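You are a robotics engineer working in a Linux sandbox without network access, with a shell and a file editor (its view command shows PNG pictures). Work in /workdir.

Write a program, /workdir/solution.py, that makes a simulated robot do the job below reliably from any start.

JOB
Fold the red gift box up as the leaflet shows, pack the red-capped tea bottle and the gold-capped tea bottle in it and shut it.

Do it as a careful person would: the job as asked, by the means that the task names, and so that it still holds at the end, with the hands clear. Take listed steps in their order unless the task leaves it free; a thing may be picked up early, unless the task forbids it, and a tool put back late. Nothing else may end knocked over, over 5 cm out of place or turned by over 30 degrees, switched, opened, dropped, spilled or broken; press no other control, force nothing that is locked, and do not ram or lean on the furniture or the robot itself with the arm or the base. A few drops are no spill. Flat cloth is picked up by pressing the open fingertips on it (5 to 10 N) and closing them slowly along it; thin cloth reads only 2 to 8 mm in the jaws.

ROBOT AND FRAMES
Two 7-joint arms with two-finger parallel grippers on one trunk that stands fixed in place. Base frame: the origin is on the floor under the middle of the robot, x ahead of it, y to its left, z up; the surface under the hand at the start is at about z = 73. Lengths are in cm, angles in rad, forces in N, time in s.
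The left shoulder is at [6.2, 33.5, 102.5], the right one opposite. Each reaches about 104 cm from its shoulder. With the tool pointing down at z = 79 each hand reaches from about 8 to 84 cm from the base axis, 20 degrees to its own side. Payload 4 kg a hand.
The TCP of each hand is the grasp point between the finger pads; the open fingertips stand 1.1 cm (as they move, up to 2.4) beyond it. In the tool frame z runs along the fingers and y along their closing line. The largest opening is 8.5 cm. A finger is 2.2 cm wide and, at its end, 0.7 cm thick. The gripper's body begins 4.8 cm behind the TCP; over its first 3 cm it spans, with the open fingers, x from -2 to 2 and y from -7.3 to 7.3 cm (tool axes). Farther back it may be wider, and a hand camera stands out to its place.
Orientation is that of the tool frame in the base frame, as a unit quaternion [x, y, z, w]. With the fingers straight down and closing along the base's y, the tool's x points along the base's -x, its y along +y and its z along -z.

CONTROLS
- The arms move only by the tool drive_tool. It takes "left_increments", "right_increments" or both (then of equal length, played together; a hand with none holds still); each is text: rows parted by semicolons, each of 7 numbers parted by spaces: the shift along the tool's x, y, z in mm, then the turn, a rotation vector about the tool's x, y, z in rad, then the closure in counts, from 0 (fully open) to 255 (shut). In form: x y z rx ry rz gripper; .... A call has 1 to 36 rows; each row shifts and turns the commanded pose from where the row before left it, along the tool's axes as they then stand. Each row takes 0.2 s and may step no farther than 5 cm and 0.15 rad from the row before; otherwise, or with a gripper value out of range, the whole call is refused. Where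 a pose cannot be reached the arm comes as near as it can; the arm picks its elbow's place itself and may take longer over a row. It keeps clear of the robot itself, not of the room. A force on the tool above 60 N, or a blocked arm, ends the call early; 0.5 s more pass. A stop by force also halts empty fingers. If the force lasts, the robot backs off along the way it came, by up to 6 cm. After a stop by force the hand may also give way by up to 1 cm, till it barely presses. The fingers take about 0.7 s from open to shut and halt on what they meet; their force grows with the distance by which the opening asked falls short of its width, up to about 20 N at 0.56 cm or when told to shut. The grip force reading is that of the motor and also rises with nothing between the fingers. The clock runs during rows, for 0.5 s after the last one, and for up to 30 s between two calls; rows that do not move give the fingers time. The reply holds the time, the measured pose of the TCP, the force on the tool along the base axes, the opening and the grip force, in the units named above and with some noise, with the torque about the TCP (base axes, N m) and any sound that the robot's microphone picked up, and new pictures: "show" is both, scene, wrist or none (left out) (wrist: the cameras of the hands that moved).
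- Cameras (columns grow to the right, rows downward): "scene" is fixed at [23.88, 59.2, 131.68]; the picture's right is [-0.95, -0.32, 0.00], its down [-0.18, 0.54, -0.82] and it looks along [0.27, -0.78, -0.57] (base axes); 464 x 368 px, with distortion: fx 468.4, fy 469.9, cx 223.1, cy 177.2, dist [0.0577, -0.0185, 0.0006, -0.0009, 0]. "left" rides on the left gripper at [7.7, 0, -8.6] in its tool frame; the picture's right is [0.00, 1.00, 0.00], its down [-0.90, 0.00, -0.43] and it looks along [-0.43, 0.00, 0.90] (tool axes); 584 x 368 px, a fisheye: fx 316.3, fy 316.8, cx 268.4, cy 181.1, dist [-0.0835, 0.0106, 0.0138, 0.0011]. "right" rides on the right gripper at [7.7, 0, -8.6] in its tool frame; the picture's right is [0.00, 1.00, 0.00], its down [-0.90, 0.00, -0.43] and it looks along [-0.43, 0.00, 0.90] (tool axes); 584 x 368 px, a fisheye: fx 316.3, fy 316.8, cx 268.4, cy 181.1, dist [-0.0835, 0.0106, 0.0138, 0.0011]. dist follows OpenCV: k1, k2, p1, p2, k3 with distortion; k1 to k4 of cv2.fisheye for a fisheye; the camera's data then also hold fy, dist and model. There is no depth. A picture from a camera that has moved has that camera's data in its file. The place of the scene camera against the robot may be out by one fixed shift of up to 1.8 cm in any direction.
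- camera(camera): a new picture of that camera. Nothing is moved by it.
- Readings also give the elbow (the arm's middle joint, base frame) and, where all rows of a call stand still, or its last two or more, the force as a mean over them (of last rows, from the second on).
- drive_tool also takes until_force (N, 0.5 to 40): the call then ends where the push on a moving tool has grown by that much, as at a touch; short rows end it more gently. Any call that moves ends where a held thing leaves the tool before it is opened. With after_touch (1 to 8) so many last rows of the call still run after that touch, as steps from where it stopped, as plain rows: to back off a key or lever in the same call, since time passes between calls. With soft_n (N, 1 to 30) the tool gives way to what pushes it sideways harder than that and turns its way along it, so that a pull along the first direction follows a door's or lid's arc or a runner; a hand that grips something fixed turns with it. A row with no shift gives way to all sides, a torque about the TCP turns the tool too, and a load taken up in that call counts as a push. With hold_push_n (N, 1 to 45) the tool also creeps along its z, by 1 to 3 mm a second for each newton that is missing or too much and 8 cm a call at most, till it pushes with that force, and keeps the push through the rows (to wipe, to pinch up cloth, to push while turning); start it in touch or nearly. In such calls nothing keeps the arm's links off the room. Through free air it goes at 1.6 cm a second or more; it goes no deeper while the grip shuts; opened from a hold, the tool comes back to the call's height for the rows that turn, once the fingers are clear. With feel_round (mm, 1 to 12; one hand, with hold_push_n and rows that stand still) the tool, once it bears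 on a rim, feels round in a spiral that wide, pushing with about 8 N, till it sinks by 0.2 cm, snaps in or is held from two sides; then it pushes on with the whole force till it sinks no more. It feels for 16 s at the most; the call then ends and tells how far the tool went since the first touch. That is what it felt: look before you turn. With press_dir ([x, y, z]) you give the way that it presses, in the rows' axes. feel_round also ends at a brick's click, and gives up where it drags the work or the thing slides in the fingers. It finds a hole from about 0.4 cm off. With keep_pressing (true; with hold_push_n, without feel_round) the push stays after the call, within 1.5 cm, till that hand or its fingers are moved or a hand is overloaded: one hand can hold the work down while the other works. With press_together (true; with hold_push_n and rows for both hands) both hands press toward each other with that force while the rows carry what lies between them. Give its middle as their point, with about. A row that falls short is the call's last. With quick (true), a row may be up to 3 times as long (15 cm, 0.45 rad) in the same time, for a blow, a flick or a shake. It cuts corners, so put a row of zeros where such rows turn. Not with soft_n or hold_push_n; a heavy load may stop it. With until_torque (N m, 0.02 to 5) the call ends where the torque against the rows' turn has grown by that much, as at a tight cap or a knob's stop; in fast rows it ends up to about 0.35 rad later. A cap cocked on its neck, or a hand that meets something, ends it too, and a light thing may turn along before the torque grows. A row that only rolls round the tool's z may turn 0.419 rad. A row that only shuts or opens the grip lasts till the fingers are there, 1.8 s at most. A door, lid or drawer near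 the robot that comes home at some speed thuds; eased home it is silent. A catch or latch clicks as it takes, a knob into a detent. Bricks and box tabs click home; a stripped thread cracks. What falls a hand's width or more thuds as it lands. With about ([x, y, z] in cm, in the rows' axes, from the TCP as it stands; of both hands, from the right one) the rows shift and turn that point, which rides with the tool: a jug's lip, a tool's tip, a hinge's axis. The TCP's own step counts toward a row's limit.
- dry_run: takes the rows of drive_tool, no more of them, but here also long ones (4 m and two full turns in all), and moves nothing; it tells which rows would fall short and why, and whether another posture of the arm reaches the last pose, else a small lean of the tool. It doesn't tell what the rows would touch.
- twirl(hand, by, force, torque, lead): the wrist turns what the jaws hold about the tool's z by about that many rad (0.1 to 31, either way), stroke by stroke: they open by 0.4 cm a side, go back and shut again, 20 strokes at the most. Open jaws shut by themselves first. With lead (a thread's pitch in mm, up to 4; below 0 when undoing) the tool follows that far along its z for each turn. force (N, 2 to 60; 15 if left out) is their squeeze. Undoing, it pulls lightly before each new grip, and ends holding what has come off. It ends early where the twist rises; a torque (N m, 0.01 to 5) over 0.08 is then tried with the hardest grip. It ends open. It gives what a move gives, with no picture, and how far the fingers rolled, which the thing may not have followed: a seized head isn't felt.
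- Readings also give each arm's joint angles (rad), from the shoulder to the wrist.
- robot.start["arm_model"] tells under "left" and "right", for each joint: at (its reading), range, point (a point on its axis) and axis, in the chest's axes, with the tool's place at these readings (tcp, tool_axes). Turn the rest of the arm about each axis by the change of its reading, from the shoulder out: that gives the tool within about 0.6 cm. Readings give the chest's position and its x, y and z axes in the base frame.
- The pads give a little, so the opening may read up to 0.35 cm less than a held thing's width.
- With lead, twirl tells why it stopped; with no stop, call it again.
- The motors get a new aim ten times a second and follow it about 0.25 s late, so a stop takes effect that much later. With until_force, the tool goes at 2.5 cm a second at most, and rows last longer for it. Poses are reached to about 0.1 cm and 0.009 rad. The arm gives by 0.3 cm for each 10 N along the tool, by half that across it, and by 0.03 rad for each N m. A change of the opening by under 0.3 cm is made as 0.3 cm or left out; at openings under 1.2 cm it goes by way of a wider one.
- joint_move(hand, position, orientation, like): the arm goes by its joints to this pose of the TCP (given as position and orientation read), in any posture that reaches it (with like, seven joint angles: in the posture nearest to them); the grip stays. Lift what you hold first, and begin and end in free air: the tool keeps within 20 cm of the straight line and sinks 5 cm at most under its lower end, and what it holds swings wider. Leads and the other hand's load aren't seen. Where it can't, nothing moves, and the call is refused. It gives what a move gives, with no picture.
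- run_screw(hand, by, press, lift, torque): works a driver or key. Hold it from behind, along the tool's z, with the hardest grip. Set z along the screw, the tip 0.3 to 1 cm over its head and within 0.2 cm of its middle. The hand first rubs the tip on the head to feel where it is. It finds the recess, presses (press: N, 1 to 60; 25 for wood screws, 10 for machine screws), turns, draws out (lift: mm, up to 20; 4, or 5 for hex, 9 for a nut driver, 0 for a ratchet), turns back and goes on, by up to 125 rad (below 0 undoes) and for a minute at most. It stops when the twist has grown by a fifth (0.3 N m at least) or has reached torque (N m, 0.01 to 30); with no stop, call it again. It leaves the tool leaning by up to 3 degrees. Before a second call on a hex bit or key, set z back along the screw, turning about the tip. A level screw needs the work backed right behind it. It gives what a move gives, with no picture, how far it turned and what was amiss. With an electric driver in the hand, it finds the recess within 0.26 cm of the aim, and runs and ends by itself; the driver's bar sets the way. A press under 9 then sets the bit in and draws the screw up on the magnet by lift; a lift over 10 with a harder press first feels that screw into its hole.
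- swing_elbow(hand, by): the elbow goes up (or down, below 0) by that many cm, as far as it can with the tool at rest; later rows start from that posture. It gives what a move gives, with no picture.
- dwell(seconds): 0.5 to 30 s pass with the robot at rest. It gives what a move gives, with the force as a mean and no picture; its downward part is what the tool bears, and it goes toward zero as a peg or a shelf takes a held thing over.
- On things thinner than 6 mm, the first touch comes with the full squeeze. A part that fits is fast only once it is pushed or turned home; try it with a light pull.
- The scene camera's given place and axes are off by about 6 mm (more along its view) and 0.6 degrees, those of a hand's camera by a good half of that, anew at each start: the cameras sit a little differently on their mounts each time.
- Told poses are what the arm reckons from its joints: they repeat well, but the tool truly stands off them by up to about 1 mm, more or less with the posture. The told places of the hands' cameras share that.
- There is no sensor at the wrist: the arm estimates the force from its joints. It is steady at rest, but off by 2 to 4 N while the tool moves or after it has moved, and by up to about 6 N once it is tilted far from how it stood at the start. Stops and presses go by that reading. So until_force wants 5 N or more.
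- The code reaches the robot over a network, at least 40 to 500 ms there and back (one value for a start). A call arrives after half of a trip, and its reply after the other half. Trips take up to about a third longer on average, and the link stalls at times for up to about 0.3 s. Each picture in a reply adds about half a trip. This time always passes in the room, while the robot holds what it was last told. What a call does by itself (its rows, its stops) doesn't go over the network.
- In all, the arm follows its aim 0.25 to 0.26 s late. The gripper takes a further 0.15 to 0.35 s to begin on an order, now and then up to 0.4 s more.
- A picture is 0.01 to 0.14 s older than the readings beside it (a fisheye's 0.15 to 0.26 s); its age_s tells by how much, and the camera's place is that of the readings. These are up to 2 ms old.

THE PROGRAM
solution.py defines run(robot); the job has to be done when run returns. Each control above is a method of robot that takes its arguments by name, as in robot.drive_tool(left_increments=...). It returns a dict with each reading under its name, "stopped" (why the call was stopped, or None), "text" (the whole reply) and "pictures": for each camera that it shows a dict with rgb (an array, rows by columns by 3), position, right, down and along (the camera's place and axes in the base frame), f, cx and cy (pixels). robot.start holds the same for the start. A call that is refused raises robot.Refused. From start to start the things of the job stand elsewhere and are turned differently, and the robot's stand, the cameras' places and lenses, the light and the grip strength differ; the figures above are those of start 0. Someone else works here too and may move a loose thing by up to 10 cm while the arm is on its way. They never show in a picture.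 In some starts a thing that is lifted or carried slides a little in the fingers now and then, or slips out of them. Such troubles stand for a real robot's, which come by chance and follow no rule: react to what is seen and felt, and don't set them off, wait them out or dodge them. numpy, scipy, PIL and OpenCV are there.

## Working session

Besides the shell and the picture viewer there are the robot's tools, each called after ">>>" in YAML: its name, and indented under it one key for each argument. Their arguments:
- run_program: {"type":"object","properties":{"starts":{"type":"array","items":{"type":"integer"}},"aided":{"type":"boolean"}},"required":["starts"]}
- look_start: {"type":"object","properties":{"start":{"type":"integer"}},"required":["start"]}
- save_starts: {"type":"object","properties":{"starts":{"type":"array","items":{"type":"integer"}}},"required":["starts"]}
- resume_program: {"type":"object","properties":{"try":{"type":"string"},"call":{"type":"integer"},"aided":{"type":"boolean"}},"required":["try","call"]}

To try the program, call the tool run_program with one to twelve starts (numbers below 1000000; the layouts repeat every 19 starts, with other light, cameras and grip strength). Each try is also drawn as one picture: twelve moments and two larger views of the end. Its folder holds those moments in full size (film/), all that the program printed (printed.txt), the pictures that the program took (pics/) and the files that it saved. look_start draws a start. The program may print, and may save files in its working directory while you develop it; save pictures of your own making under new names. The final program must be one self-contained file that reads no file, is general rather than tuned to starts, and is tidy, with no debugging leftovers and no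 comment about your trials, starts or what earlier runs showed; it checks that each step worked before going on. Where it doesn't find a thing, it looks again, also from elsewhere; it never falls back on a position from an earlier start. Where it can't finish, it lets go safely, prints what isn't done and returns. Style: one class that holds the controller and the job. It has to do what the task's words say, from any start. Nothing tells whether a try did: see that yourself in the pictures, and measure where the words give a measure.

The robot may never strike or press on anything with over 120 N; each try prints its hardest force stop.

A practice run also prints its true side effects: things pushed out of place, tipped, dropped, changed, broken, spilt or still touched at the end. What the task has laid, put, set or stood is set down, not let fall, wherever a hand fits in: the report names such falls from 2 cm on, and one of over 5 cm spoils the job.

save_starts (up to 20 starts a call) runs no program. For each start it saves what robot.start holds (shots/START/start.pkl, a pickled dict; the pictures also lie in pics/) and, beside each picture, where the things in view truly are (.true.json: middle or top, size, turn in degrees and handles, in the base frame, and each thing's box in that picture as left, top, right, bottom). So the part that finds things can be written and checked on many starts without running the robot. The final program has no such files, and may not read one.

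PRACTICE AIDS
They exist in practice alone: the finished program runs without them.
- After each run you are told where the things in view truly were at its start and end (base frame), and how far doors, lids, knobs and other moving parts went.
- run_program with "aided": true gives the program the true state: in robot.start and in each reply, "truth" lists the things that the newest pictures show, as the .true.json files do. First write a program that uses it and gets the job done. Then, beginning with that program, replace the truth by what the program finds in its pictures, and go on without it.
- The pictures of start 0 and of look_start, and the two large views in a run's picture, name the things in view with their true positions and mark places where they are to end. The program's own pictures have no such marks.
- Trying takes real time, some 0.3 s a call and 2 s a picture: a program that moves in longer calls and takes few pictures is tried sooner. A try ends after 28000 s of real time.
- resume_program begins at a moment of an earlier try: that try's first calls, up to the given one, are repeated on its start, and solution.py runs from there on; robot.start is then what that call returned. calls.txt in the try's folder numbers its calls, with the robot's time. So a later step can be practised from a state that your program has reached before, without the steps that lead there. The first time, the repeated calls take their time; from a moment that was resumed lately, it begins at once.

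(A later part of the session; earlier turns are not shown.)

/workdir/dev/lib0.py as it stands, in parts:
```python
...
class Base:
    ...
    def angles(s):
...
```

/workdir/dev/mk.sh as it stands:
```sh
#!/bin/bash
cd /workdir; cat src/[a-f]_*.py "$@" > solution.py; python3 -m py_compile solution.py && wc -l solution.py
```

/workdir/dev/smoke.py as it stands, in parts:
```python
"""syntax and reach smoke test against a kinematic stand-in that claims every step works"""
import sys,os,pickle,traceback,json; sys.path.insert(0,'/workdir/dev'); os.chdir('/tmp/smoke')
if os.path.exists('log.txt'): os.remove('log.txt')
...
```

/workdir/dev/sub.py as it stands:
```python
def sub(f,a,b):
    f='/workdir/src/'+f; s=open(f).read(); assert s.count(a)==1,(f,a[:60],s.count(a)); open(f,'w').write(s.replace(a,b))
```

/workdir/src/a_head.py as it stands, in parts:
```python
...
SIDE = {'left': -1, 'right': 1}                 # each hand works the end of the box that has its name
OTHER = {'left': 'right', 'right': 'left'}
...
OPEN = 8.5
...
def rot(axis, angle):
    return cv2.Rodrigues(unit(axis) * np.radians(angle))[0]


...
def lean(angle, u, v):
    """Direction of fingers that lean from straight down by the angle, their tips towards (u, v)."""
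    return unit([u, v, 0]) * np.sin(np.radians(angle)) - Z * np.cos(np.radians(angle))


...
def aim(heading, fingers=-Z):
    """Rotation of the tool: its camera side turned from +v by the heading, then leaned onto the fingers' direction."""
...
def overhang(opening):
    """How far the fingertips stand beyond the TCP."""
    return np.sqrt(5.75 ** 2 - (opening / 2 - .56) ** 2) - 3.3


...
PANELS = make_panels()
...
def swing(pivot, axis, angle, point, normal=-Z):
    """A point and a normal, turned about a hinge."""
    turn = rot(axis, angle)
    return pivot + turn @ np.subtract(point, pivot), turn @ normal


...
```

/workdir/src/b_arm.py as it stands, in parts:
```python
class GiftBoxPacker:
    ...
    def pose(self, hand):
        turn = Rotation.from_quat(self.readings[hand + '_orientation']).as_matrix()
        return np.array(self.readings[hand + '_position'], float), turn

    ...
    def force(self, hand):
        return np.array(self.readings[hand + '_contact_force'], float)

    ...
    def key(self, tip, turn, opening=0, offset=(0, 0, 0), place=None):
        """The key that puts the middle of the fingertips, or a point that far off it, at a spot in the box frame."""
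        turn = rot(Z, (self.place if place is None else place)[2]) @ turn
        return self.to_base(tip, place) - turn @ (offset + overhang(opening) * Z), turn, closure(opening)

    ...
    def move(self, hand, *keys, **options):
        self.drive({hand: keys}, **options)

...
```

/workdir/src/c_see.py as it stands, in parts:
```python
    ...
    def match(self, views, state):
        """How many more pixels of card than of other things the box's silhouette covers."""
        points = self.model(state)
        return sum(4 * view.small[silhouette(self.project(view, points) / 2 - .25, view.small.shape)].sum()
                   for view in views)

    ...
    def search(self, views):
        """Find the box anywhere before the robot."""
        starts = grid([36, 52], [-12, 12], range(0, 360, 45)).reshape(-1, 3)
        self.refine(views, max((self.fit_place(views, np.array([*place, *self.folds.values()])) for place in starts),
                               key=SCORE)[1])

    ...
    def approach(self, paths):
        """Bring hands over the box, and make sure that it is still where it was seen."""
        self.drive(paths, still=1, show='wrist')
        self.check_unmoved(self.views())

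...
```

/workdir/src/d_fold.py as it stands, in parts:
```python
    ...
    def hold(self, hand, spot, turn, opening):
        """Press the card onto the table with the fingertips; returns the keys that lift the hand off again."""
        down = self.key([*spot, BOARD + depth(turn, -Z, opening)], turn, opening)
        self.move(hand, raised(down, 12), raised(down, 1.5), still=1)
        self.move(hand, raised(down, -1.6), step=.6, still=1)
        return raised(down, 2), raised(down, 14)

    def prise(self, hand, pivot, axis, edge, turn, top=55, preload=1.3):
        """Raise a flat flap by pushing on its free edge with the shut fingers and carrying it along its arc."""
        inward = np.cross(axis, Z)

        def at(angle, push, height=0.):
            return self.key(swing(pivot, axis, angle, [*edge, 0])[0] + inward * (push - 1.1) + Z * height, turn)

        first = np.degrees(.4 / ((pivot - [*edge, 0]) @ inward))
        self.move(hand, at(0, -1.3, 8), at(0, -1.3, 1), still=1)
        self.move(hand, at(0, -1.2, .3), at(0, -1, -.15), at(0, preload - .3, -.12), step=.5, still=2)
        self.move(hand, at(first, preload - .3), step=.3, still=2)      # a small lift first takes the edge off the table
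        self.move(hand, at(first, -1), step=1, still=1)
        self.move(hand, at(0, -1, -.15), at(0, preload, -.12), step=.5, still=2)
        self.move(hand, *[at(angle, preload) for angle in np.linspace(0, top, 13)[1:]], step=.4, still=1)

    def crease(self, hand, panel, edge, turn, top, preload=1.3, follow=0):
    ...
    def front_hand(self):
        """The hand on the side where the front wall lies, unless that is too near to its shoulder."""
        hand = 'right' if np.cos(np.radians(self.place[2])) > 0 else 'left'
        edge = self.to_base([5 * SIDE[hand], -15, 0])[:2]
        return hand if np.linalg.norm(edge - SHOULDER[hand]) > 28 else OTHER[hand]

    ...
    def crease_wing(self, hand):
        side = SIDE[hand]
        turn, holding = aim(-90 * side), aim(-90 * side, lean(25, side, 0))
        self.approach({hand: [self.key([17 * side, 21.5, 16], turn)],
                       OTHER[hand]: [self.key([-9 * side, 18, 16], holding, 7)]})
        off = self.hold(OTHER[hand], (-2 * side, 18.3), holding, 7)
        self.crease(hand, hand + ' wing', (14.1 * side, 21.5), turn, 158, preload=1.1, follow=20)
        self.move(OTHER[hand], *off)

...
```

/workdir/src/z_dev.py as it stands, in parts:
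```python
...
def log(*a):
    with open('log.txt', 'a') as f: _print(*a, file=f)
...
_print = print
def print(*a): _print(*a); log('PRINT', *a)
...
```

```bash
cd /workdir && grep "prise:\|hold:635\|crease:" runs/065_start713/log.txt | cut -c1-150 | head -58; echo; grep "prise:" runs/065_start733/log.txt | cut -c1-150 | head -12
```

```text
[50 127s] hold:635 R(-0.1 2.0 0.7) F(6 -4 27) | 
[51 130s] prise:646 L(-5.0 -15.8 1.0) F(-1 -2 1) | 
[52 133s] prise:647 L(-5.0 -14.2 -0.0) F(-1 -12 7) | @50.6,1.7,-124
[53 134s] prise:648 L(-5.1 -14.2 0.2) F(-2 -9 -1) | fwall=2
[54 136s] prise:649 L(-5.0 -15.5 0.4) F(-1 -0 -0) | 
[55 138s] prise:650 L(-5.0 -14.0 -0.0) F(-2 -14 6) | @50.8,1.7,-125 fwall=1
[56 144s] prise:651 L(-4.9 -10.4 5.5) F(-2 -2 1) | 
[57 148s] crease:663 L(-5.0 -3.4 4.3) F(-1 1 1) | 
[58 155s] crease:664 | 
[59 158s] crease:666 L(-5.0 -12.3 14.1) F(-1 -2 -1) | 
[68 176s] hold:635 R(-0.1 1.9 0.7) F(7 -4 26) | 
[69 179s] prise:646 L(-5.0 -15.9 1.0) F(-0 -1 1) | 
[70 182s] prise:647 L(-5.0 -14.2 -0.0) F(-0 -13 8) | @51.1,1.6,-125
[71 183s] prise:648 L(-5.1 -14.1 0.2) F(-1 -9 -0) | 
[72 185s] prise:649 L(-5.0 -15.5 0.5) F(0 -1 -0) | 
[73 187s] prise:650 L(-5.0 -14.1 -0.0) F(-1 -14 7) | 
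[74 193s] prise:651 L(-5.0 -10.4 5.5) F(0 -0 2) | @51.4,1.5,-126
[75 197s] crease:663 L(-5.0 -3.4 4.3) F(-0 0 2) | 
[76 204s] crease:664 | 
[77 207s] crease:666 L(-4.9 -12.4 14.0) F(0 -2 -0) | 
[87 226s] hold:635 R(-0.1 2.0 0.7) F(6 -2 27) | 
[88 228s] prise:646 L(-5.0 -15.8 1.0) F(0 -2 1) | 
[89 231s] prise:647 L(-5.1 -14.2 -0.0) F(-4 -14 8) | @51.6,1.5,-127
[90 233s] prise:648 L(-5.1 -14.2 0.2) F(-4 -10 1) | 
[91 234s] prise:649 L(-5.0 -15.5 0.4) F(1 -0 0) | 
[92 237s] prise:650 L(-5.1 -14.0 -0.0) F(-3 -15 8) | @51.8,1.4,-127
[93 243s] prise:651 L(-5.0 -10.4 5.5) F(-1 -0 1) | @51.9,1.4,-128
[94 247s] crease:663 L(-5.0 -3.4 4.4) F(1 -1 1) | 
[95 254s] crease:664 | 
[96 257s] crease:666 L(-5.0 -12.4 14.1) F(1 -0 0) | 
[106 276s] hold:635 R(-0.1 1.9 0.7) F(8 -5 28) | 
[107 278s] prise:646 L(-5.0 -15.8 1.0) F(-1 -1 1) | 
[108 281s] prise:647 L(-5.0 -14.2 -0.0) F(-0 -14 8) | @52.1,1.3,-128
[109 283s] prise:648 L(-5.1 -14.2 0.1) F(-1 -12 -1) | 
[110 284s] prise:649 L(-5.0 -15.4 0.4) F(-0 -0 1) | 
[111 287s] prise:650 L(-5.0 -14.0 -0.1) F(0 -14 8) | @52.3,1.2,-129
[112 293s] prise:651 L(-5.0 -10.4 5.5) F(0 -2 1) | 
[113 297s] crease:663 L(-4.9 -3.4 4.3) F(-0 -1 2) | 
[114 304s] crease:664 | 
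[115 307s] crease:666 L(-4.9 -12.3 14.1) F(-1 -1 -0) | 
[125 326s] hold:635 R(-0.0 1.9 0.7) F(7 -3 28) | 
[126 328s] prise:646 L(-5.0 -15.8 1.0) F(1 -1 1) | 
[127 331s] prise:647 L(-5.0 -14.2 -0.1) F(-3 -13 9) | @52.6,1.1,-130
[128 333s] prise:648 L(-5.0 -14.1 0.2) F(-3 -9 1) | 
[129 334s] prise:649 L(-4.9 -15.5 0.5) F(1 -1 1) | 
[130 337s] prise:650 L(-5.0 -13.9 -0.0) F(-2 -14 7) | 
[131 343s] prise:651 L(-5.0 -10.7 5.5) F(-1 -8 2) | @52.8,1.1,-130 fwall=59
[132 347s] crease:663 L(-5.0 -3.5 4.4) F(1 -4 2) | fwall=132
[133 354s] crease:664 | 
[134 357s] crease:666 L(-4.9 -12.3 14.0) F(1 -1 0) | fwall=77
[153 407s] hold:635 R(2.5 18.4 0.8) F(6 -5 27) | 
[154 409s] prise:646 L(-4.0 34.9 1.1) F(-0 -1 1) | 
[155 412s] prise:647 L(-4.3 33.4 0.3) F(-2 13 1) | @37.9,5.7,-89 tuck=3
[156 414s] prise:648 L(-4.4 33.3 0.8) F(-2 12 -0) | tuck=7
[157 415s] prise:649 L(-4.0 34.6 0.4) F(-0 -1 1) | tuck=1
[158 418s] prise:650 L(-4.3 33.1 0.3) F(-3 12 -1) | @37.7,5.5,-88 tuck=4
[159 424s] prise:651 L(-4.2 30.0 5.2) F(-3 2 1) | @37.6,5.4,-87 tuck=61
[160 428s] crease:663 L(-4.0 22.8 3.2) F(-1 2 4) | tuck=141

[51 121s] prise:646 L(-5.0 -15.8 1.0) F(-1 0 1) | 
[52 124s] prise:647 L(-5.0 -14.1 -0.0) F(-1 -9 8) | @50.2,-4.0,-116
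[53 125s] prise:648 L(-5.1 -14.1 0.2) F(-1 -6 0) | fwall=2
[54 126s] prise:649 L(-5.0 -15.4 0.4) F(-1 2 -0) | 
[55 129s] prise:650 L(-5.0 -14.1 -0.0) F(0 -11 6) | 
[56 134s] prise:651 L(-5.1 -10.8 5.6) F(-1 -6 3) | @50.4,-4.1,-117 fwall=58
[80 191s] prise:646 L(-4.0 34.8 1.0) F(-1 2 -1) | 
[81 193s] prise:647 L(-4.3 33.4 0.3) F(-2 14 1) | @37.8,5.7,-89 tuck=3
[82 195s] prise:648 L(-4.4 33.3 0.7) F(-2 14 -1) | tuck=7
[83 196s] prise:649 L(-4.0 34.6 0.4) F(1 1 -0) | tuck=1
[84 199s] prise:650 L(-4.4 33.0 0.2) F(-2 14 1) | @37.6,5.4,-87 tuck=3
[85 204s] prise:651 L(-4.3 30.1 5.2) F(-1 6 1) | tuck=60
```

```bash
cd /workdir && tail -42 runs/065_start713/log.txt | grep -v "straighten\|rise:\|take:" | cut -c1-170; sed -n 56,60p runs/065_start553/log.txt | cut -c1-170;  sed -n 90,100p runs/065_start553/log.txt | cut -c1-170; grep -n "^5[67]" runs/065_start553/calls.txt | cut -c1-200; ls runs/065_start553 runs/065_start553/film
```

```text
[491 1382s] approach:596 L(-18.0 -9.0 15.0) F(-1 -1 -0) R(3.5 8.3 25.4) F(-0 -1 1) | 
    V hover shift 0.17 gain 1.006
[492 1387s] shut_lid:988 R(3.5 -2.2 13.9) F(0 -0 3) | lid=54
[493 1389s] shut_lid:989 L(-4.5 -10.3 14.4) F(0 -4 0) J4=2.34 | 
[494 1393s] shut_lid:990 L(-4.5 -5.7 9.8) F(-2 -3 3) | tuck=117
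[495 1394s] shut_lid:993 L(-4.5 -5.5 9.5) F(0 -3 0) R(3.5 -2.5 13.4) F(-0 2 3) | lid=56 tuck=121
[496 1396s] shut_lid:993 L(-4.5 -5.5 9.1) F(1 -2 0) R(3.5 -2.8 12.9) F(-0 2 4) | lid=59 tuck=123
[497 1397s] shut_lid:993 L(-4.5 -5.6 9.0) F(0 -2 -0) R(3.5 -3.2 12.4) F(0 1 5) | @51.2,-0.6,-89 lid=63
[498 1399s] shut_lid:993 L(-4.5 -6.0 8.9) F(0 -3 -2) R(3.5 -3.5 11.8) F(-0 2 4) | lid=66 tuck=117
[499 1400s] shut_lid:993 L(-4.5 -6.4 8.9) F(-1 -3 -1) R(3.5 -3.8 11.2) F(-1 1 4) | @51.3,-0.6,-90 lid=69 red@54.8,-0.9,76.1 t90 tuck=107
[500 1406s] shut_lid:998 L(-21.9 -10.0 26.0) F(1 -2 2) J5=-2.85 | tuck=103
[501 1409s] shut_lid:999 R(3.4 -4.6 8.2) F(1 -0 2) | lid=84 tuck=96
[502 1412s] shut_lid:1002 R(3.4 -4.7 6.6) F(0 -1 7) | lid=91 tuck=89
[503 1418s] shut_lid:1003 | 
[504 1421s] shut_lid:1004 R(3.5 -4.7 21.2) F(-1 -1 -0) | 
    V box 51.4,-0.6,270.1 err 0.07 -0.02 0.1 agree 1.04 lid=82(91) tuck=88(89)
[509 1438s] approach:596 L(-18.0 -9.0 15.0) F(-3 -0 1) R(3.5 -0.0 23.4) F(0 -1 1) | 
    V hover shift 0.00 gain 1.000
[510 1441s] shut_lid:988 R(3.5 -2.2 13.9) F(0 -0 1) | 
[511 1444s] shut_lid:989 L(-4.5 -10.3 13.7) F(-0 -2 -0) J4=2.33 | 
[512 1447s] shut_lid:990 L(-4.5 -5.6 9.7) F(-0 -3 1) | 
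[513 1449s] shut_lid:993 L(-4.6 -5.5 9.5) F(-1 -2 1) R(3.5 -2.6 13.4) F(-1 -1 2) | 
[514 1450s] shut_lid:993 L(-4.6 -5.5 9.3) F(-1 -3 0) R(3.6 -2.9 12.8) F(-1 -2 2) | 
[515 1452s] shut_lid:993 L(-4.6 -5.5 9.0) F(-0 -2 1) R(3.5 -3.3 12.3) F(0 -1 1) | 
[516 1453s] shut_lid:993 L(-4.5 -6.0 8.9) F(-2 -1 1) R(3.5 -3.6 11.7) F(-1 -1 1) | 
[517 1455s] shut_lid:993 L(-4.5 -6.4 8.9) F(-1 -1 0) R(3.5 -3.8 11.1) F(0 -0 1) | 
[518 1460s] shut_lid:998 L(-22.0 -10.0 26.0) F(-2 -1 -0) | 
[519 1463s] shut_lid:999 R(3.5 -4.5 8.2) F(0 -1 1) | 
[520 1466s] shut_lid:1002 R(3.5 -4.7 6.6) F(1 -2 6) | 
[521 1472s] shut_lid:1003 | 
[522 1475s] shut_lid:1004 R(3.5 -4.7 21.2) F(-1 -1 -1) | 
    V box 51.4,-0.6,270.2 err 0.10 -0.01 0.2 agree 1.03 lid=88(91) tuck=82(89)
PRINT The box is folded up, packed with both bottles and shut.
END 
    V box 46.3,5.4,271.5 err -0.04 0.05 -0.5 agree 0.71
[48 114s] approach:596 L(-0.0 2.0 20.0) F(-1 1 2) J6=1.87 R(11.0 -16.0 21.9) F(1 1 0) | 
    V hover shift 0.53 gain 1.005
[49 116s] hold:634 L(-0.0 2.0 2.3) F(0 1 2) | 
[50 118s] hold:635 L(0.1 2.0 0.8) F(-7 -8 30) | 
[73 167s] prise:650 R(5.0 -13.1 -0.0) F(-1 -1 2) | 
[74 173s] prise:651 R(5.0 -10.5 5.5) F(1 -2 -1) | fwall=67
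[75 176s] crease:663 R(5.0 -3.6 4.4) F(0 -3 1) | @47.3,5.3,-87 fwall=135
[76 183s] crease:664 | 
[77 186s] crease:666 R(5.1 -12.4 14.0) F(1 0 -1) | fwall=79
[78 188s] fold_front_wall:694 R(11.0 -13.0 20.1) F(1 1 -1) | 
[79 189s] fold_front_wall:695 L(0.0 2.1 14.9) F(1 0 -0) | 
[80 193s] rise:336 L(-17.8 -3.7 31.6) F(0 -2 1) R(17.4 2.0 32.5) F(2 -1 -2) | 
[81 194s] straighten:343 L(-17.8 -3.8 31.5) F(1 -1 0) | 
[82 196s] straighten:343 R(17.4 1.9 32.4) F(3 -1 -1) | 
[83 197s] take:571 L(-17.9 -3.8 31.5) F(1 -1 0) R(17.4 1.9 32.4) F(3 -1 -1) | 
56:56 133.9 s drive_tool
57:57 136.2 s drive_tool
runs/065_start553:
calls.txt
film
film.png
log.txt
pics
printed.txt
records.pkl
solution.py

runs/065_start553/film:
00_0s.png
01_47s.png
02_86s.png
03_136s.png
04_193s.png
05_271s.png
06_381s.png
07_539s.png
08_706s.png
09_873s.png
10_1027s.png
11_1180s.png
```

```bash
cd /workdir && sed -n 50,60p runs/065_start713/log.txt | cut -c1-120; cat > /tmp/r.py <<'EOF'
def probe(s, hand, pivot, axis, edge, turn, preload=1.3, angles=(1,2,3,4,5,6,8,10,13), down=-.12):
    inward = np.cross(axis, Z)
    def at(angle, push, height=0.):
        return s.key(swing(pivot, axis, angle, [*edge, 0])[0] + inward * (push - 1.1) + Z * height, turn)
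    s.move(hand, at(0, -1.3, 8), at(0, -1.3, 1), still=1)
    s.move(hand, at(0, -1.2, .3), at(0, -1, -.15), at(0, preload, down), step=.5, still=2, show='wrist')
    for a in angles:
        s.move(hand, at(a, preload), step=.4, show='wrist')
        p, R = s.pose(hand); tip = p + R[:, 2] * overhang(0); B = rot(Z, s.place[2])
        log('   P', a, 'tip z %.3f' % (tip[2] - 73), 'edge z %.3f' % (6.65 * np.sin(np.radians(s.robot.true['front wall']['now']))), 'dir', B.T @ R[:, 2], B.T @ s.force(hand))
@guarded
def run(robot):
    s = resume(robot, '065_start713', 47)
    hand = s.front_hand(); side, holding = SIDE[hand], aim(0, lean(30, 0, -1))
    s.approach({OTHER[hand]: [s.key([0, 2, 20], holding, OPEN)], hand: [s.key([11 * side, -16, 22], aim(0))]})
    s.hold(OTHER[hand], (0, 2), holding, OPEN)
    _, pivot, axis, _ = PANELS['front wall']
    probe(s, hand, pivot, axis, (5 * side, -13.35), aim(0))
EOF
dev/mk.sh src/z_dev.py src/r.py /tmp/r.py
```

```text
[43 110s] take:571 L(-26.8 -18.4 37.8) F(1 -1 -1) R(30.3 19.3 37.8) F(0 1 2) | 
    V bottle red 0.47 [62.85 45.    0.    0.  ] err 0.11
[44 114s] rise:336 L(-8.7 -12.4 31.5) F(1 1 -1) R(16.4 13.0 32.4) F(1 1 0) | 
[45 116s] straighten:343 L(-8.7 -12.4 31.5) F(0 1 0) | 
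[46 118s] straighten:343 R(16.5 13.0 32.4) F(-0 1 1) | 
[47 120s] take:571 L(-8.7 -12.4 31.6) F(0 1 -0) R(16.5 13.0 32.4) F(-0 1 1) | 
    V box 50.4,1.8,236.5 err -0.01 -0.05 0.5 agree 0.72
[48 123s] approach:596 L(-11.0 -16.0 22.0) F(1 -2 0) R(0.0 2.0 19.9) F(-0 -1 1) | 
    V hover shift 0.00 gain 1.000
[49 125s] hold:634 R(0.1 2.0 2.3) F(-1 -2 2) | 
[50 127s] hold:635 R(-0.1 2.0 0.7) F(6 -4 27) | 
1340 solution.py
```

>>> resume_program:
  try: "065_start713"
  call: 47
  aided: true

```text
start 713: the program ran to its end; ended at 146 s after 17 calls; force stops 0; side effects: gift box is still touched; gift box front is still touched; picture: runs/066_start713/film.png
truly, at the start (base frame, cm): red gift box middle [50.4, 1.8, 73.1], turned -124.0 degrees; red-capped tea bottle middle [41.2, 30.9, 80.3], turned 153.0 degrees; red gift box inside top [50.7, 1.5, 73.3], turned -124.0 degrees; gold-capped tea bottle middle [62.4, -30.9, 80.3], turned 143.0 degrees; red bottle cap middle [41.2, 30.9, 87.2], turned 153.0 degrees; red gift box left inner wall middle [61.6, 18.7, 73.1], turned to 0.0 degrees (shut 90.0, open 0.0); red gift box left front ear middle [48.9, 17.5, 73.1], turned to -0.0 degrees (shut 90.0, open 0.0); red gift box left wall top middle [59.6, 15.7, 73.1], turned to 0.0 degrees (shut 90.0, open 0.0); red gift box left outer wall middle [57.6, 12.6, 73.1], turned to 0.0 degrees (shut 90.0, open 0.0); red gift box left back ear middle [65.5, 6.6, 73.1], turned to 0.0 degrees (shut 90.0, open 0.0); red gift box front wall middle [42.0, 7.3, 73.1], turned to 0.0 degrees (shut 90.0, open 0.0); ice tube middle [56.0, 61.5, 76.3], turned -90.0 degrees; red tasting sign middle [47.0, 62.0, 77.4], turned -90.0 degrees; ice tube cap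 middle [64.5, 61.5, 73.8], turned -90.0 degrees; tap button middle [41.5, 63.7, 74.8], turned -90.0 degrees; red gift box back wall middle [58.8, -3.8, 73.1], turned to -0.0 degrees (shut 90.0, open 0.0)
truly, at the end (base frame, cm): red gift box middle [51.0, 1.6, 73.1], turned -125.0 degrees; red-capped tea bottle middle [62.8, 45.1, 80.3], turned 153.0 degrees; red gift box inside top [51.3, 1.4, 73.3], turned -125.0 degrees; gold-capped tea bottle middle [63.0, -44.0, 80.3], turned 146.0 degrees; red gift box front wall middle [42.8, 7.3, 73.8], turned to 10.7 degrees (shut 90.0, open 0.0); red gift box back wall middle [59.2, -4.2, 73.1], turned to 0.0 degrees (shut 90.0, open 0.0); red gift box left front ear middle [50.0, 17.4, 73.7], turned to 0.0 degrees (shut 90.0, open 0.0); red gift box left outer wall middle [58.4, 12.3, 73.2], turned to 0.0 degrees (shut 90.0, open 0.0); red gift box right outer wall middle [43.5, -9.0, 73.2], turned to 0.0 degrees (shut 90.0, open 0.0); red gift box left back ear middle [66.2, 6.0, 73.2], turned to 0.0 degrees (shut 90.0, open 0.0); red gift box right back ear middle [52.0, -14.2, 73.2], turned to 0.0 degrees (shut 90.0, open 0.0); red gift box left wall top middle [60.6, 15.3, 73.2], turned to 0.0 degrees (shut 90.0, open 0.0); red gift box right wall top middle [41.4, -12.0, 73.2], turned to 0.0 degrees (shut 90.0, open 0.0); red gift box right front ear middle [35.8, -2.8, 73.8], turned to 0.0 degrees (shut 90.0, open 0.0); red gift box lid middle [67.3, -9.8, 73.1], turned to -0.0 degrees (shut 90.0, open 0.0); red gift box left inner wall middle [62.6, 18.3, 73.2], turned to -0.0 degrees (shut 90.0, open 0.0)
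truly, parts that move: red gift box left inner wall turns from 90 (shut) to 0 (open) degrees: 0 at the start, 0 to 0 on the way, -0 at the end; red gift box left front ear turns from 90 (shut) to 0 (open) degrees: -0 at the start, -0 to -0 on the way, 0 at the end; red gift box left wall top turns from 90 (shut) to 0 (open) degrees: 0 at the start, 0 to 0 on the way, 0 at the end; red gift box left outer wall turns from 90 (shut) to 0 (open) degrees: 0 at the start, 0 to 0 on the way, 0 at the end; red gift box left back ear turns from 90 (shut) to 0 (open) degrees: 0 at the start, 0 to 0 on the way, 0 at the end; red gift box front wall turns from 90 (shut) to 0 (open) degrees: 0 at the start, 0 to 10.7 on the way, 10.7 at the end; red gift box back wall turns from 90 (shut) to 0 (open) degrees: -0 at the start, -0 to -0 on the way, 0 at the end; red gift box right front ear turns from 90 (shut) to 0 (open) degrees: -0 at the start, -0 to -0 on the way, 0 at the end
```

```bash
cd /workdir && cut -c1-170 runs/066*/log.txt | tail -32; ls runs/066*/pics | tail -12
```

```text
[48 0s] resume:1310 | @50.4,1.8,-124 gol@63.0,-44.0,80.3 red@62.8,45.1,80.3
   ! taken
[49 0s] resume:1310 | 
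   ! taken
[50 0s] resume:1310 | 
   ! taken
[51 124s] approach:596 L(-11.0 -16.0 22.0) F(1 -1 1) R(0.1 1.9 20.0) F(-0 -1 1) | 
    V hover shift 0.00 gain 1.000
[52 127s] hold:634 R(0.1 1.9 2.3) F(-1 -1 1) | 
[53 129s] hold:635 R(-0.0 1.9 0.7) F(7 -5 27) | 
[54 131s] probe:1327 L(-4.9 -15.7 1.0) F(-1 -2 0) | 
[55 134s] probe:1328 L(-5.0 -14.0 -0.1) F(-4 -16 8) | @50.8,1.7,-125
[56 136s] probe:1330 L(-5.0 -13.9 -0.0) F(-3 -13 1) | @51.0,1.6,-125
   P 1 tip z -0.022 edge z 0.000 dir [ 0.   -0.02 -1.  ] [ -3.39 -13.16   1.2 ]
[57 137s] probe:1330 L(-4.9 -13.9 0.1) F(-2 -12 1) | 
   P 2 tip z 0.068 edge z 0.081 dir [ 0.   -0.02 -1.  ] [ -2.31 -11.73   0.7 ]
[58 138s] probe:1330 L(-4.9 -13.9 0.1) F(-2 -12 0) | 
   P 3 tip z 0.128 edge z 0.151 dir [ 0.   -0.02 -1.  ] [ -1.67 -12.14   0.3 ]
[59 139s] probe:1330 L(-4.9 -13.8 0.3) F(-1 -11 0) | fwall=3
   P 4 tip z 0.278 edge z 0.313 dir [ 0.   -0.02 -1.  ] [ -0.84 -11.23   0.3 ]
[60 141s] probe:1330 L(-5.0 -13.8 0.3) F(-1 -11 0) | 
   P 5 tip z 0.318 edge z 0.360 dir [ 0.   -0.02 -1.  ] [ -0.56 -10.93   0.4 ]
[61 142s] probe:1330 L(-5.0 -13.8 0.5) F(0 -11 1) | fwall=4
   P 6 tip z 0.478 edge z 0.510 dir [ 0.   -0.02 -1.  ] [  0.08 -10.98   0.9 ]
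[62 143s] probe:1330 L(-5.0 -13.8 0.7) F(-1 -10 0) | fwall=6
   P 8 tip z 0.718 edge z 0.741 dir [ 0.   -0.02 -1.  ] [ -0.67 -10.4    0.  ]
[63 144s] probe:1330 L(-5.0 -13.7 0.9) F(0 -10 -1) | fwall=8
   P 10 tip z 0.948 edge z 0.960 dir [ 0.   -0.02 -1.  ] [ 0.39 -9.82 -0.6 ]
[64 146s] probe:1330 L(-4.9 -13.7 1.3) F(-1 -11 -1) | fwall=11
   P 13 tip z 1.298 edge z 1.235 dir [ 0.   -0.02 -1.  ] [ -1.42 -10.54  -1.  ]
079_left.json
079_left.png
080_left.json
080_left.png
081_left.json
081_left.png
083_left.json
083_left.png
084_left.json
084_left.png
085_left.json
085_left.png
```

```bash
cd /workdir && cat > /tmp/r.py <<'EOF'
@guarded
def run(robot):
    s = resume(robot, '065_start713', 47)
    hand = 'left'; side = -1; turn = aim(0); edge = (-5, -13.35); preload = 1.3
    _, pivot, axis, _ = PANELS['front wall']; inward = np.cross(axis, Z)
    def at(angle, push, height=0.):
        return s.key(swing(pivot, axis, angle, [*edge, 0])[0] + inward * (push - 1.1) + Z * height, turn)
    s.goal[hand] = at(0, preload, -.12)
    A = np.linspace(0, 55, 13)[1:]
    for part in (A[:1], A[1:3], A[3:5], A[5:7], A[7:9]):
        s.move(hand, *[at(a, preload) for a in part], step=.4, show='wrist')
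        p, R = s.pose(hand); tip = p + R[:, 2] * overhang(0); B = rot(Z, s.place[2])
        log('   P', part[-1], 'tip z %.3f' % (tip[2] - 73), 'edge z %.3f' % (6.65 * np.sin(np.radians(s.robot.true['front wall']['now']))), 'dir', B.T @ R[:, 2], B.T @ s.force(hand))
EOF
dev/mk.sh src/z_dev.py src/r.py /tmp/r.py
```

```text
1335 solution.py
```

>>> resume_program:
  try: "065_start713"
  call: 55
  aided: true

```text
start 713: the program ran to its end; ended at 149 s after 8 calls; force stops 0; side effects: gift box is still touched; gift box front is still touched; picture: runs/067_start713/film.png
truly, at the start (base frame, cm): red gift box middle [50.4, 1.8, 73.1], turned -124.0 degrees; red-capped tea bottle middle [41.2, 30.9, 80.3], turned 153.0 degrees; red gift box inside top [50.7, 1.5, 73.3], turned -124.0 degrees; gold-capped tea bottle middle [62.4, -30.9, 80.3], turned 143.0 degrees; red bottle cap middle [41.2, 30.9, 87.2], turned 153.0 degrees; red gift box left inner wall middle [61.6, 18.7, 73.1], turned to 0.0 degrees (shut 90.0, open 0.0); red gift box left front ear middle [48.9, 17.5, 73.1], turned to -0.0 degrees (shut 90.0, open 0.0); red gift box left wall top middle [59.6, 15.7, 73.1], turned to 0.0 degrees (shut 90.0, open 0.0); red gift box left outer wall middle [57.6, 12.6, 73.1], turned to 0.0 degrees (shut 90.0, open 0.0); red gift box left back ear middle [65.5, 6.6, 73.1], turned to 0.0 degrees (shut 90.0, open 0.0); red gift box front wall middle [42.0, 7.3, 73.1], turned to 0.0 degrees (shut 90.0, open 0.0); ice tube middle [56.0, 61.5, 76.3], turned -90.0 degrees; red tasting sign middle [47.0, 62.0, 77.4], turned -90.0 degrees; ice tube cap middle [64.5, 61.5, 73.8], turned -90.0 degrees; tap button middle [41.5, 63.7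, 74.8], turned -90.0 degrees; red gift box back wall middle [58.8, -3.8, 73.1], turned to -0.0 degrees (shut 90.0, open 0.0)
truly, at the end (base frame, cm): red gift box middle [50.9, 1.6, 73.1], turned -125.0 degrees; red-capped tea bottle middle [62.8, 45.1, 80.3], turned 153.0 degrees; red gift box inside top [51.2, 1.4, 73.3], turned -125.0 degrees; gold-capped tea bottle middle [63.0, -44.0, 80.3], turned 146.0 degrees; red gift box front wall middle [43.4, 6.9, 75.4], turned to 43.1 degrees (shut 90.0, open 0.0); red gift box back wall middle [59.2, -4.1, 73.1], turned to 0.0 degrees (shut 90.0, open 0.0); red gift box left front ear middle [50.5, 16.9, 75.4], turned to 0.0 degrees (shut 90.0, open 0.0); red gift box left outer wall middle [58.3, 12.3, 73.2], turned to 0.0 degrees (shut 90.0, open 0.0); red gift box right outer wall middle [43.5, -9.0, 73.2], turned to 0.0 degrees (shut 90.0, open 0.0); red gift box left back ear middle [66.1, 6.1, 73.2], turned to 0.0 degrees (shut 90.0, open 0.0); red gift box right back ear middle [52.0, -14.1, 73.2], turned to 0.0 degrees (shut 90.0, open 0.0); red gift box left wall top middle [60.4, 15.4, 73.2], turned to -0.0 degrees (shut 90.0, open 0.0); red gift box right front ear middle [36.4, -3.3, 75.4], turned to 0.0 degrees (shut 90.0, open 0.0); red gift box right wall top middle [41.4, -12.1, 73.2], turned to 0.0 degrees (shut 90.0, open 0.0); red gift box lid middle [67.3, -9.7, 73.1], turned to -0.0 degrees (shut 90.0, open 0.0); red gift box left inner wall middle [62.5, 18.3, 73.2], turned to -0.0 degrees (shut 90.0, open 0.0)
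truly, parts that move: red gift box left inner wall turns from 90 (shut) to 0 (open) degrees: 0 at the start, 0 to 0 on the way, -0 at the end; red gift box left front ear turns from 90 (shut) to 0 (open) degrees: -0 at the start, -0 to -0 on the way, 0 at the end; red gift box left wall top turns from 90 (shut) to 0 (open) degrees: 0 at the start, 0 to 0 on the way, -0 at the end; red gift box left outer wall turns from 90 (shut) to 0 (open) degrees: 0 at the start, 0 to 0 on the way, 0 at the end; red gift box left back ear turns from 90 (shut) to 0 (open) degrees: 0 at the start, 0 to 0 on the way, 0 at the end; red gift box front wall turns from 90 (shut) to 0 (open) degrees: 0 at the start, 0 to 43.1 on the way, 43.1 at the end; red gift box back wall turns from 90 (shut) to 0 (open) degrees: -0 at the start, -0 to -0 on the way, 0 at the end; red gift box right back ear turns from 90 (shut) to 0 (open) degrees: 0 at the start, 0 to 0 on the way, 0 at the end
```

```bash
cd /workdir && cut -c1-170 runs/067*/log.txt | tail -12; ls runs/067*/pics | tail -4
```

```text
[50 0s] resume:1310 | 
   ! taken
[51 142s] run:1333 L(-5.0 -14.0 0.3) F(-1 -11 0) | fwall=4
   P 4.583333333333333 tip z 0.328 edge z 0.418 dir [-0.   -0.02 -1.  ] [ -1.09 -11.4    0.  ]
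[52 143s] run:1333 L(-5.1 -13.8 1.3) F(-3 -12 -1) | fwall=12
   P 13.75 tip z 1.298 edge z 1.417 dir [-0.   -0.02 -1.  ] [ -3.22 -11.97  -1.2 ]
[53 145s] run:1333 L(-5.1 -13.5 2.4) F(-2 -12 -2) | fwall=22
   P 22.916666666666664 tip z 2.358 edge z 2.448 dir [-0.   -0.02 -1.  ] [ -2.14 -11.98  -2.4 ]
[54 147s] run:1333 L(-5.1 -13.0 3.5) F(-1 -13 1) | fwall=32
   P 32.08333333333333 tip z 3.468 edge z 3.524 dir [-0.   -0.02 -1.  ] [ -1.48 -12.62   1.1 ]
[55 149s] run:1333 L(-5.0 -12.2 4.4) F(-1 -11 3) | fwall=43
   P 41.25 tip z 4.378 edge z 4.535 dir [-0.   -0.02 -1.  ] [ -1.31 -11.06   3.1 ]
083_left.json
083_left.png
085_left.json
085_left.png
```

```bash
cd /workdir && sed -i 's/for part in (A\[:1\], A\[1:3\], A\[3:5\], A\[5:7\], A\[7:9\]):/for part in (A[:12],):/' /tmp/r.py && dev/mk.sh src/z_dev.py src/r.py /tmp/r.py
```

```text
1335 solution.py
```

>>> resume_program:
  try: "065_start713"
  call: 55
  aided: true

```text
start 713: the program ran to its end; ended at 146 s after 4 calls; force stops 0; side effects: gift box is still touched; picture: runs/068_start713/film.png
truly, at the start (base frame, cm): red gift box middle [50.4, 1.8, 73.1], turned -124.0 degrees; red-capped tea bottle middle [41.2, 30.9, 80.3], turned 153.0 degrees; red gift box inside top [50.7, 1.5, 73.3], turned -124.0 degrees; gold-capped tea bottle middle [62.4, -30.9, 80.3], turned 143.0 degrees; red bottle cap middle [41.2, 30.9, 87.2], turned 153.0 degrees; red gift box left inner wall middle [61.6, 18.7, 73.1], turned to 0.0 degrees (shut 90.0, open 0.0); red gift box left front ear middle [48.9, 17.5, 73.1], turned to -0.0 degrees (shut 90.0, open 0.0); red gift box left wall top middle [59.6, 15.7, 73.1], turned to 0.0 degrees (shut 90.0, open 0.0); red gift box left outer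 wall middle [57.6, 12.6, 73.1], turned to 0.0 degrees (shut 90.0, open 0.0); red gift box left back ear middle [65.5, 6.6, 73.1], turned to 0.0 degrees (shut 90.0, open 0.0); red gift box front wall middle [42.0, 7.3, 73.1], turned to 0.0 degrees (shut 90.0, open 0.0); ice tube middle [56.0, 61.5, 76.3], turned -90.0 degrees; red tasting sign middle [47.0, 62.0, 77.4], turned -90.0 degrees; ice tube cap middle [64.5, 61.5, 73.8], turned -90.0 degrees; tap button middle [41.5, 63.7, 74.8], turned -90.0 degrees; red gift box back wall middle [58.8, -3.8, 73.1], turned to -0.0 degrees (shut 90.0, open 0.0)
truly, at the end (base frame, cm): red gift box middle [51.0, 1.6, 73.1], turned -125.0 degrees; red-capped tea bottle middle [62.8, 45.1, 80.3], turned 153.0 degrees; red gift box inside top [51.3, 1.4, 73.3], turned -125.0 degrees; gold-capped tea bottle middle [63.0, -44.0, 80.3], turned 146.0 degrees; red gift box back wall middle [59.2, -4.1, 73.1], turned to 0.0 degrees (shut 90.0, open 0.0); red gift box front wall middle [42.8, 7.4, 73.2], turned to 0.0 degrees (shut 90.0, open 0.0); red gift box left front ear middle [49.9, 17.4, 73.2], turned to 0.0 degrees (shut 90.0, open 0.0); red gift box left outer wall middle [58.4, 12.3, 73.2], turned to 0.0 degrees (shut 90.0, open 0.0); red gift box right outer wall middle [43.5, -9.0, 73.2], turned to 0.0 degrees (shut 90.0, open 0.0); red gift box left back ear middle [66.2, 6.0, 73.2], turned to 0.0 degrees (shut 90.0, open 0.0); red gift box right back ear middle [52.0, -14.1, 73.2], turned to 0.0 degrees (shut 90.0, open 0.0); red gift box left wall top middle [60.5, 15.3, 73.2], turned to -0.0 degrees (shut 90.0, open 0.0); red gift box right wall top middle [41.4, -12.0, 73.2], turned to 0.0 degrees (shut 90.0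, open 0.0); red gift box right front ear middle [35.8, -2.7, 73.2], turned to 0.0 degrees (shut 90.0, open 0.0); red gift box lid middle [67.3, -9.8, 73.1], turned to -0.0 degrees (shut 90.0, open 0.0); red gift box left inner wall middle [62.6, 18.3, 73.2], turned to -0.0 degrees (shut 90.0, open 0.0)
truly, parts that move: red gift box left inner wall turns from 90 (shut) to 0 (open) degrees: 0 at the start, 0 to 0 on the way, -0 at the end; red gift box left front ear turns from 90 (shut) to 0 (open) degrees: -0 at the start, -0 to -0 on the way, 0 at the end; red gift box left wall top turns from 90 (shut) to 0 (open) degrees: 0 at the start, 0 to 0 on the way, -0 at the end; red gift box left outer wall turns from 90 (shut) to 0 (open) degrees: 0 at the start, 0 to 0 on the way, 0 at the end; red gift box left back ear turns from 90 (shut) to 0 (open) degrees: 0 at the start, 0 to 0 on the way, 0 at the end; red gift box front wall turns from 90 (shut) to 0 (open) degrees: 0 at the start, 0 to 0.7 on the way, 0 at the end; red gift box back wall turns from 90 (shut) to 0 (open) degrees: -0 at the start, -0 to -0 on the way, 0 at the end; red gift box right outer wall turns from 90 (shut) to 0 (open) degrees: 0 at the start, 0 to 0 on the way, 0 at the end
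```

```bash
cd /workdir && cut -c1-170 runs/068*/log.txt | tail -9
```

```text
[48 0s] resume:1310 | @50.8,1.7,-125 gol@63.0,-44.0,80.3 red@62.8,45.1,80.3
   ! taken
[49 0s] resume:1310 | 
   ! taken
[50 0s] resume:1310 | 
   ! taken
[51 146s] run:1333 L(-4.9 -10.4 5.5) F(1 -2 -2) | @51.0,1.6,-125
   P 55.0 tip z 5.537 edge z 0.000 dir [-0. -0. -1.] [ 0.88 -2.05 -1.5 ]
```

```bash
cd /workdir && python3 - <<'EOF'
import glob,re
for d in sorted(glob.glob('runs/05[5-9]*')+glob.glob('runs/060*')+glob.glob('runs/065*')):
    try: L=open(d+'/log.txt').read().split('\n')
    except: continue
    last=None; out=[]; prev=None
    for i,l in enumerate(L):
        m=re.match(r'\[(\d+) ',l)
        if m and ' take:' in l: look=m[1]
        if m and ' approach:' in l: start=look
        if m and ' prise:' in l: prev=l
        elif m and prev:
            if not re.search(r'=\d\d',prev.split('|')[1]): out.append((start,prev.split()[3:6]))
            prev=None
    if out: print(d[5:],out)
EOF
python3 - <<'EOF'
import sys; sys.path.insert(0,'/workdir/dev')
from sub import sub
sub('d_fold.py','''        first = np.degrees(.4 / ((pivot - [*edge, 0]) @ inward))
        self.move(hand, at(0, -1.3, 8), at(0, -1.3, 1), still=1)
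        self.move(hand, at(0, -1.2, .3), at(0, -1, -.15), at(0, preload - .3, -.12), step=.5, still=2)
        self.move(hand, at(first, preload - .3), step=.3, still=2)      # a small lift first takes the edge off the table
        self.move(hand, at(first, -1), step=1, still=1)
        self.move(hand, at(0, -1, -.15), at(0, preload, -.12), step=.5, still=2)
        self.move(hand, *[at(angle, preload) for angle in np.linspace(0, top, 13)[1:]], step=.4, still=1)
''','''        angles = np.linspace(np.degrees(.6 / ((pivot - [*edge, 0]) @ inward)), top, 12)
        self.move(hand, at(0, -1.3, 8), at(0, -1.3, 1), still=1)
        self.move(hand, at(0, -1.2, .3), at(0, -1, -.15), at(0, preload, -.12), step=.5, still=2)
        self.move(hand, at(angles[0], preload), step=.06, still=1)     # only a slow start takes the edge along
        self.move(hand, *[at(angle, preload) for angle in angles[1:]], step=.4, still=1)
''')
EOF
```

```text
055_start6 [('25', ['L(-4.9', '-10.4', '5.6)']), ('43', ['L(-5.0', '-10.4', '5.6)']), ('61', ['L(-5.0', '-10.4', '5.6)']), ('79', ['L(-5.0', '-10.4', '5.5)'])]
055_start7 [('25', ['R(4.9', '-10.3', '5.6)']), ('73', ['L(-4.0', '29.8', '5.1)'])]
055_start9 [('25', ['R(5.0', '-10.4', '5.5)'])]
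058_start17 [('25', ['R(5.0', '-10.4', '5.5)'])]
058_start7 [('62', ['L(-4.0', '29.8', '5.0)'])]
059_start104 [('55', ['R(5.0', '-10.3', '5.5)']), ('74', ['R(5.0', '-10.5', '5.5)']), ('93', ['R(5.0', '-10.4', '5.6)']), ('140', ['L(-4.0', '29.9', '5.0)']), ('157', ['L(-4.0', '29.9', '5.1)'])]
059_start191 [('76', ['L(-4.0', '29.8', '5.1)'])]
059_start232 [('75', ['L(-4.0', '29.8', '5.1)'])]
060_start104 [('55', ['R(5.0', '-10.3', '5.6)']), ('103', ['L(-3.9', '29.8', '5.1)'])]
060_start354 [('47', ['R(5.0', '-10.4', '5.6)'])]
065_start593 [('47', ['R(4.9', '-10.5', '5.5)'])]
065_start713 [('47', ['L(-4.9', '-10.4', '5.5)']), ('65', ['L(-5.0', '-10.4', '5.5)']), ('84', ['L(-5.0', '-10.4', '5.5)']), ('103', ['L(-5.0', '-10.4', '5.5)'])]
```

```bash
cd /workdir && python3 - <<'EOF'
import sys; sys.path.insert(0,'/workdir/dev')
from sub import sub
sub('d_fold.py',"""        side, holding = SIDE[hand], aim(0, lean(30, 0, -1))
        self.approach({OTHER[hand]: [self.key([0, 2, 20]""","""        side = SIDE[hand]
        holding = rot(Z, 20 * side) @ aim(0, lean(30, 0, -1))
        self.approach({OTHER[hand]: [self.key([0, 2, 20]""")
EOF
cat > /tmp/r.py <<'EOF'
class Enough(Exception): pass
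class Cut(Dev):
    def fold_back_wall(s): raise Enough()
def run(robot):
    try: Cut(robot).run()
    except Enough: pass
    except Exception as e: log(traceback.format_exc()); _print('CRASH', repr(e)[:150])
EOF
dev/mk.sh src/z_dev.py /tmp/r.py
```

```text
1313 solution.py
```

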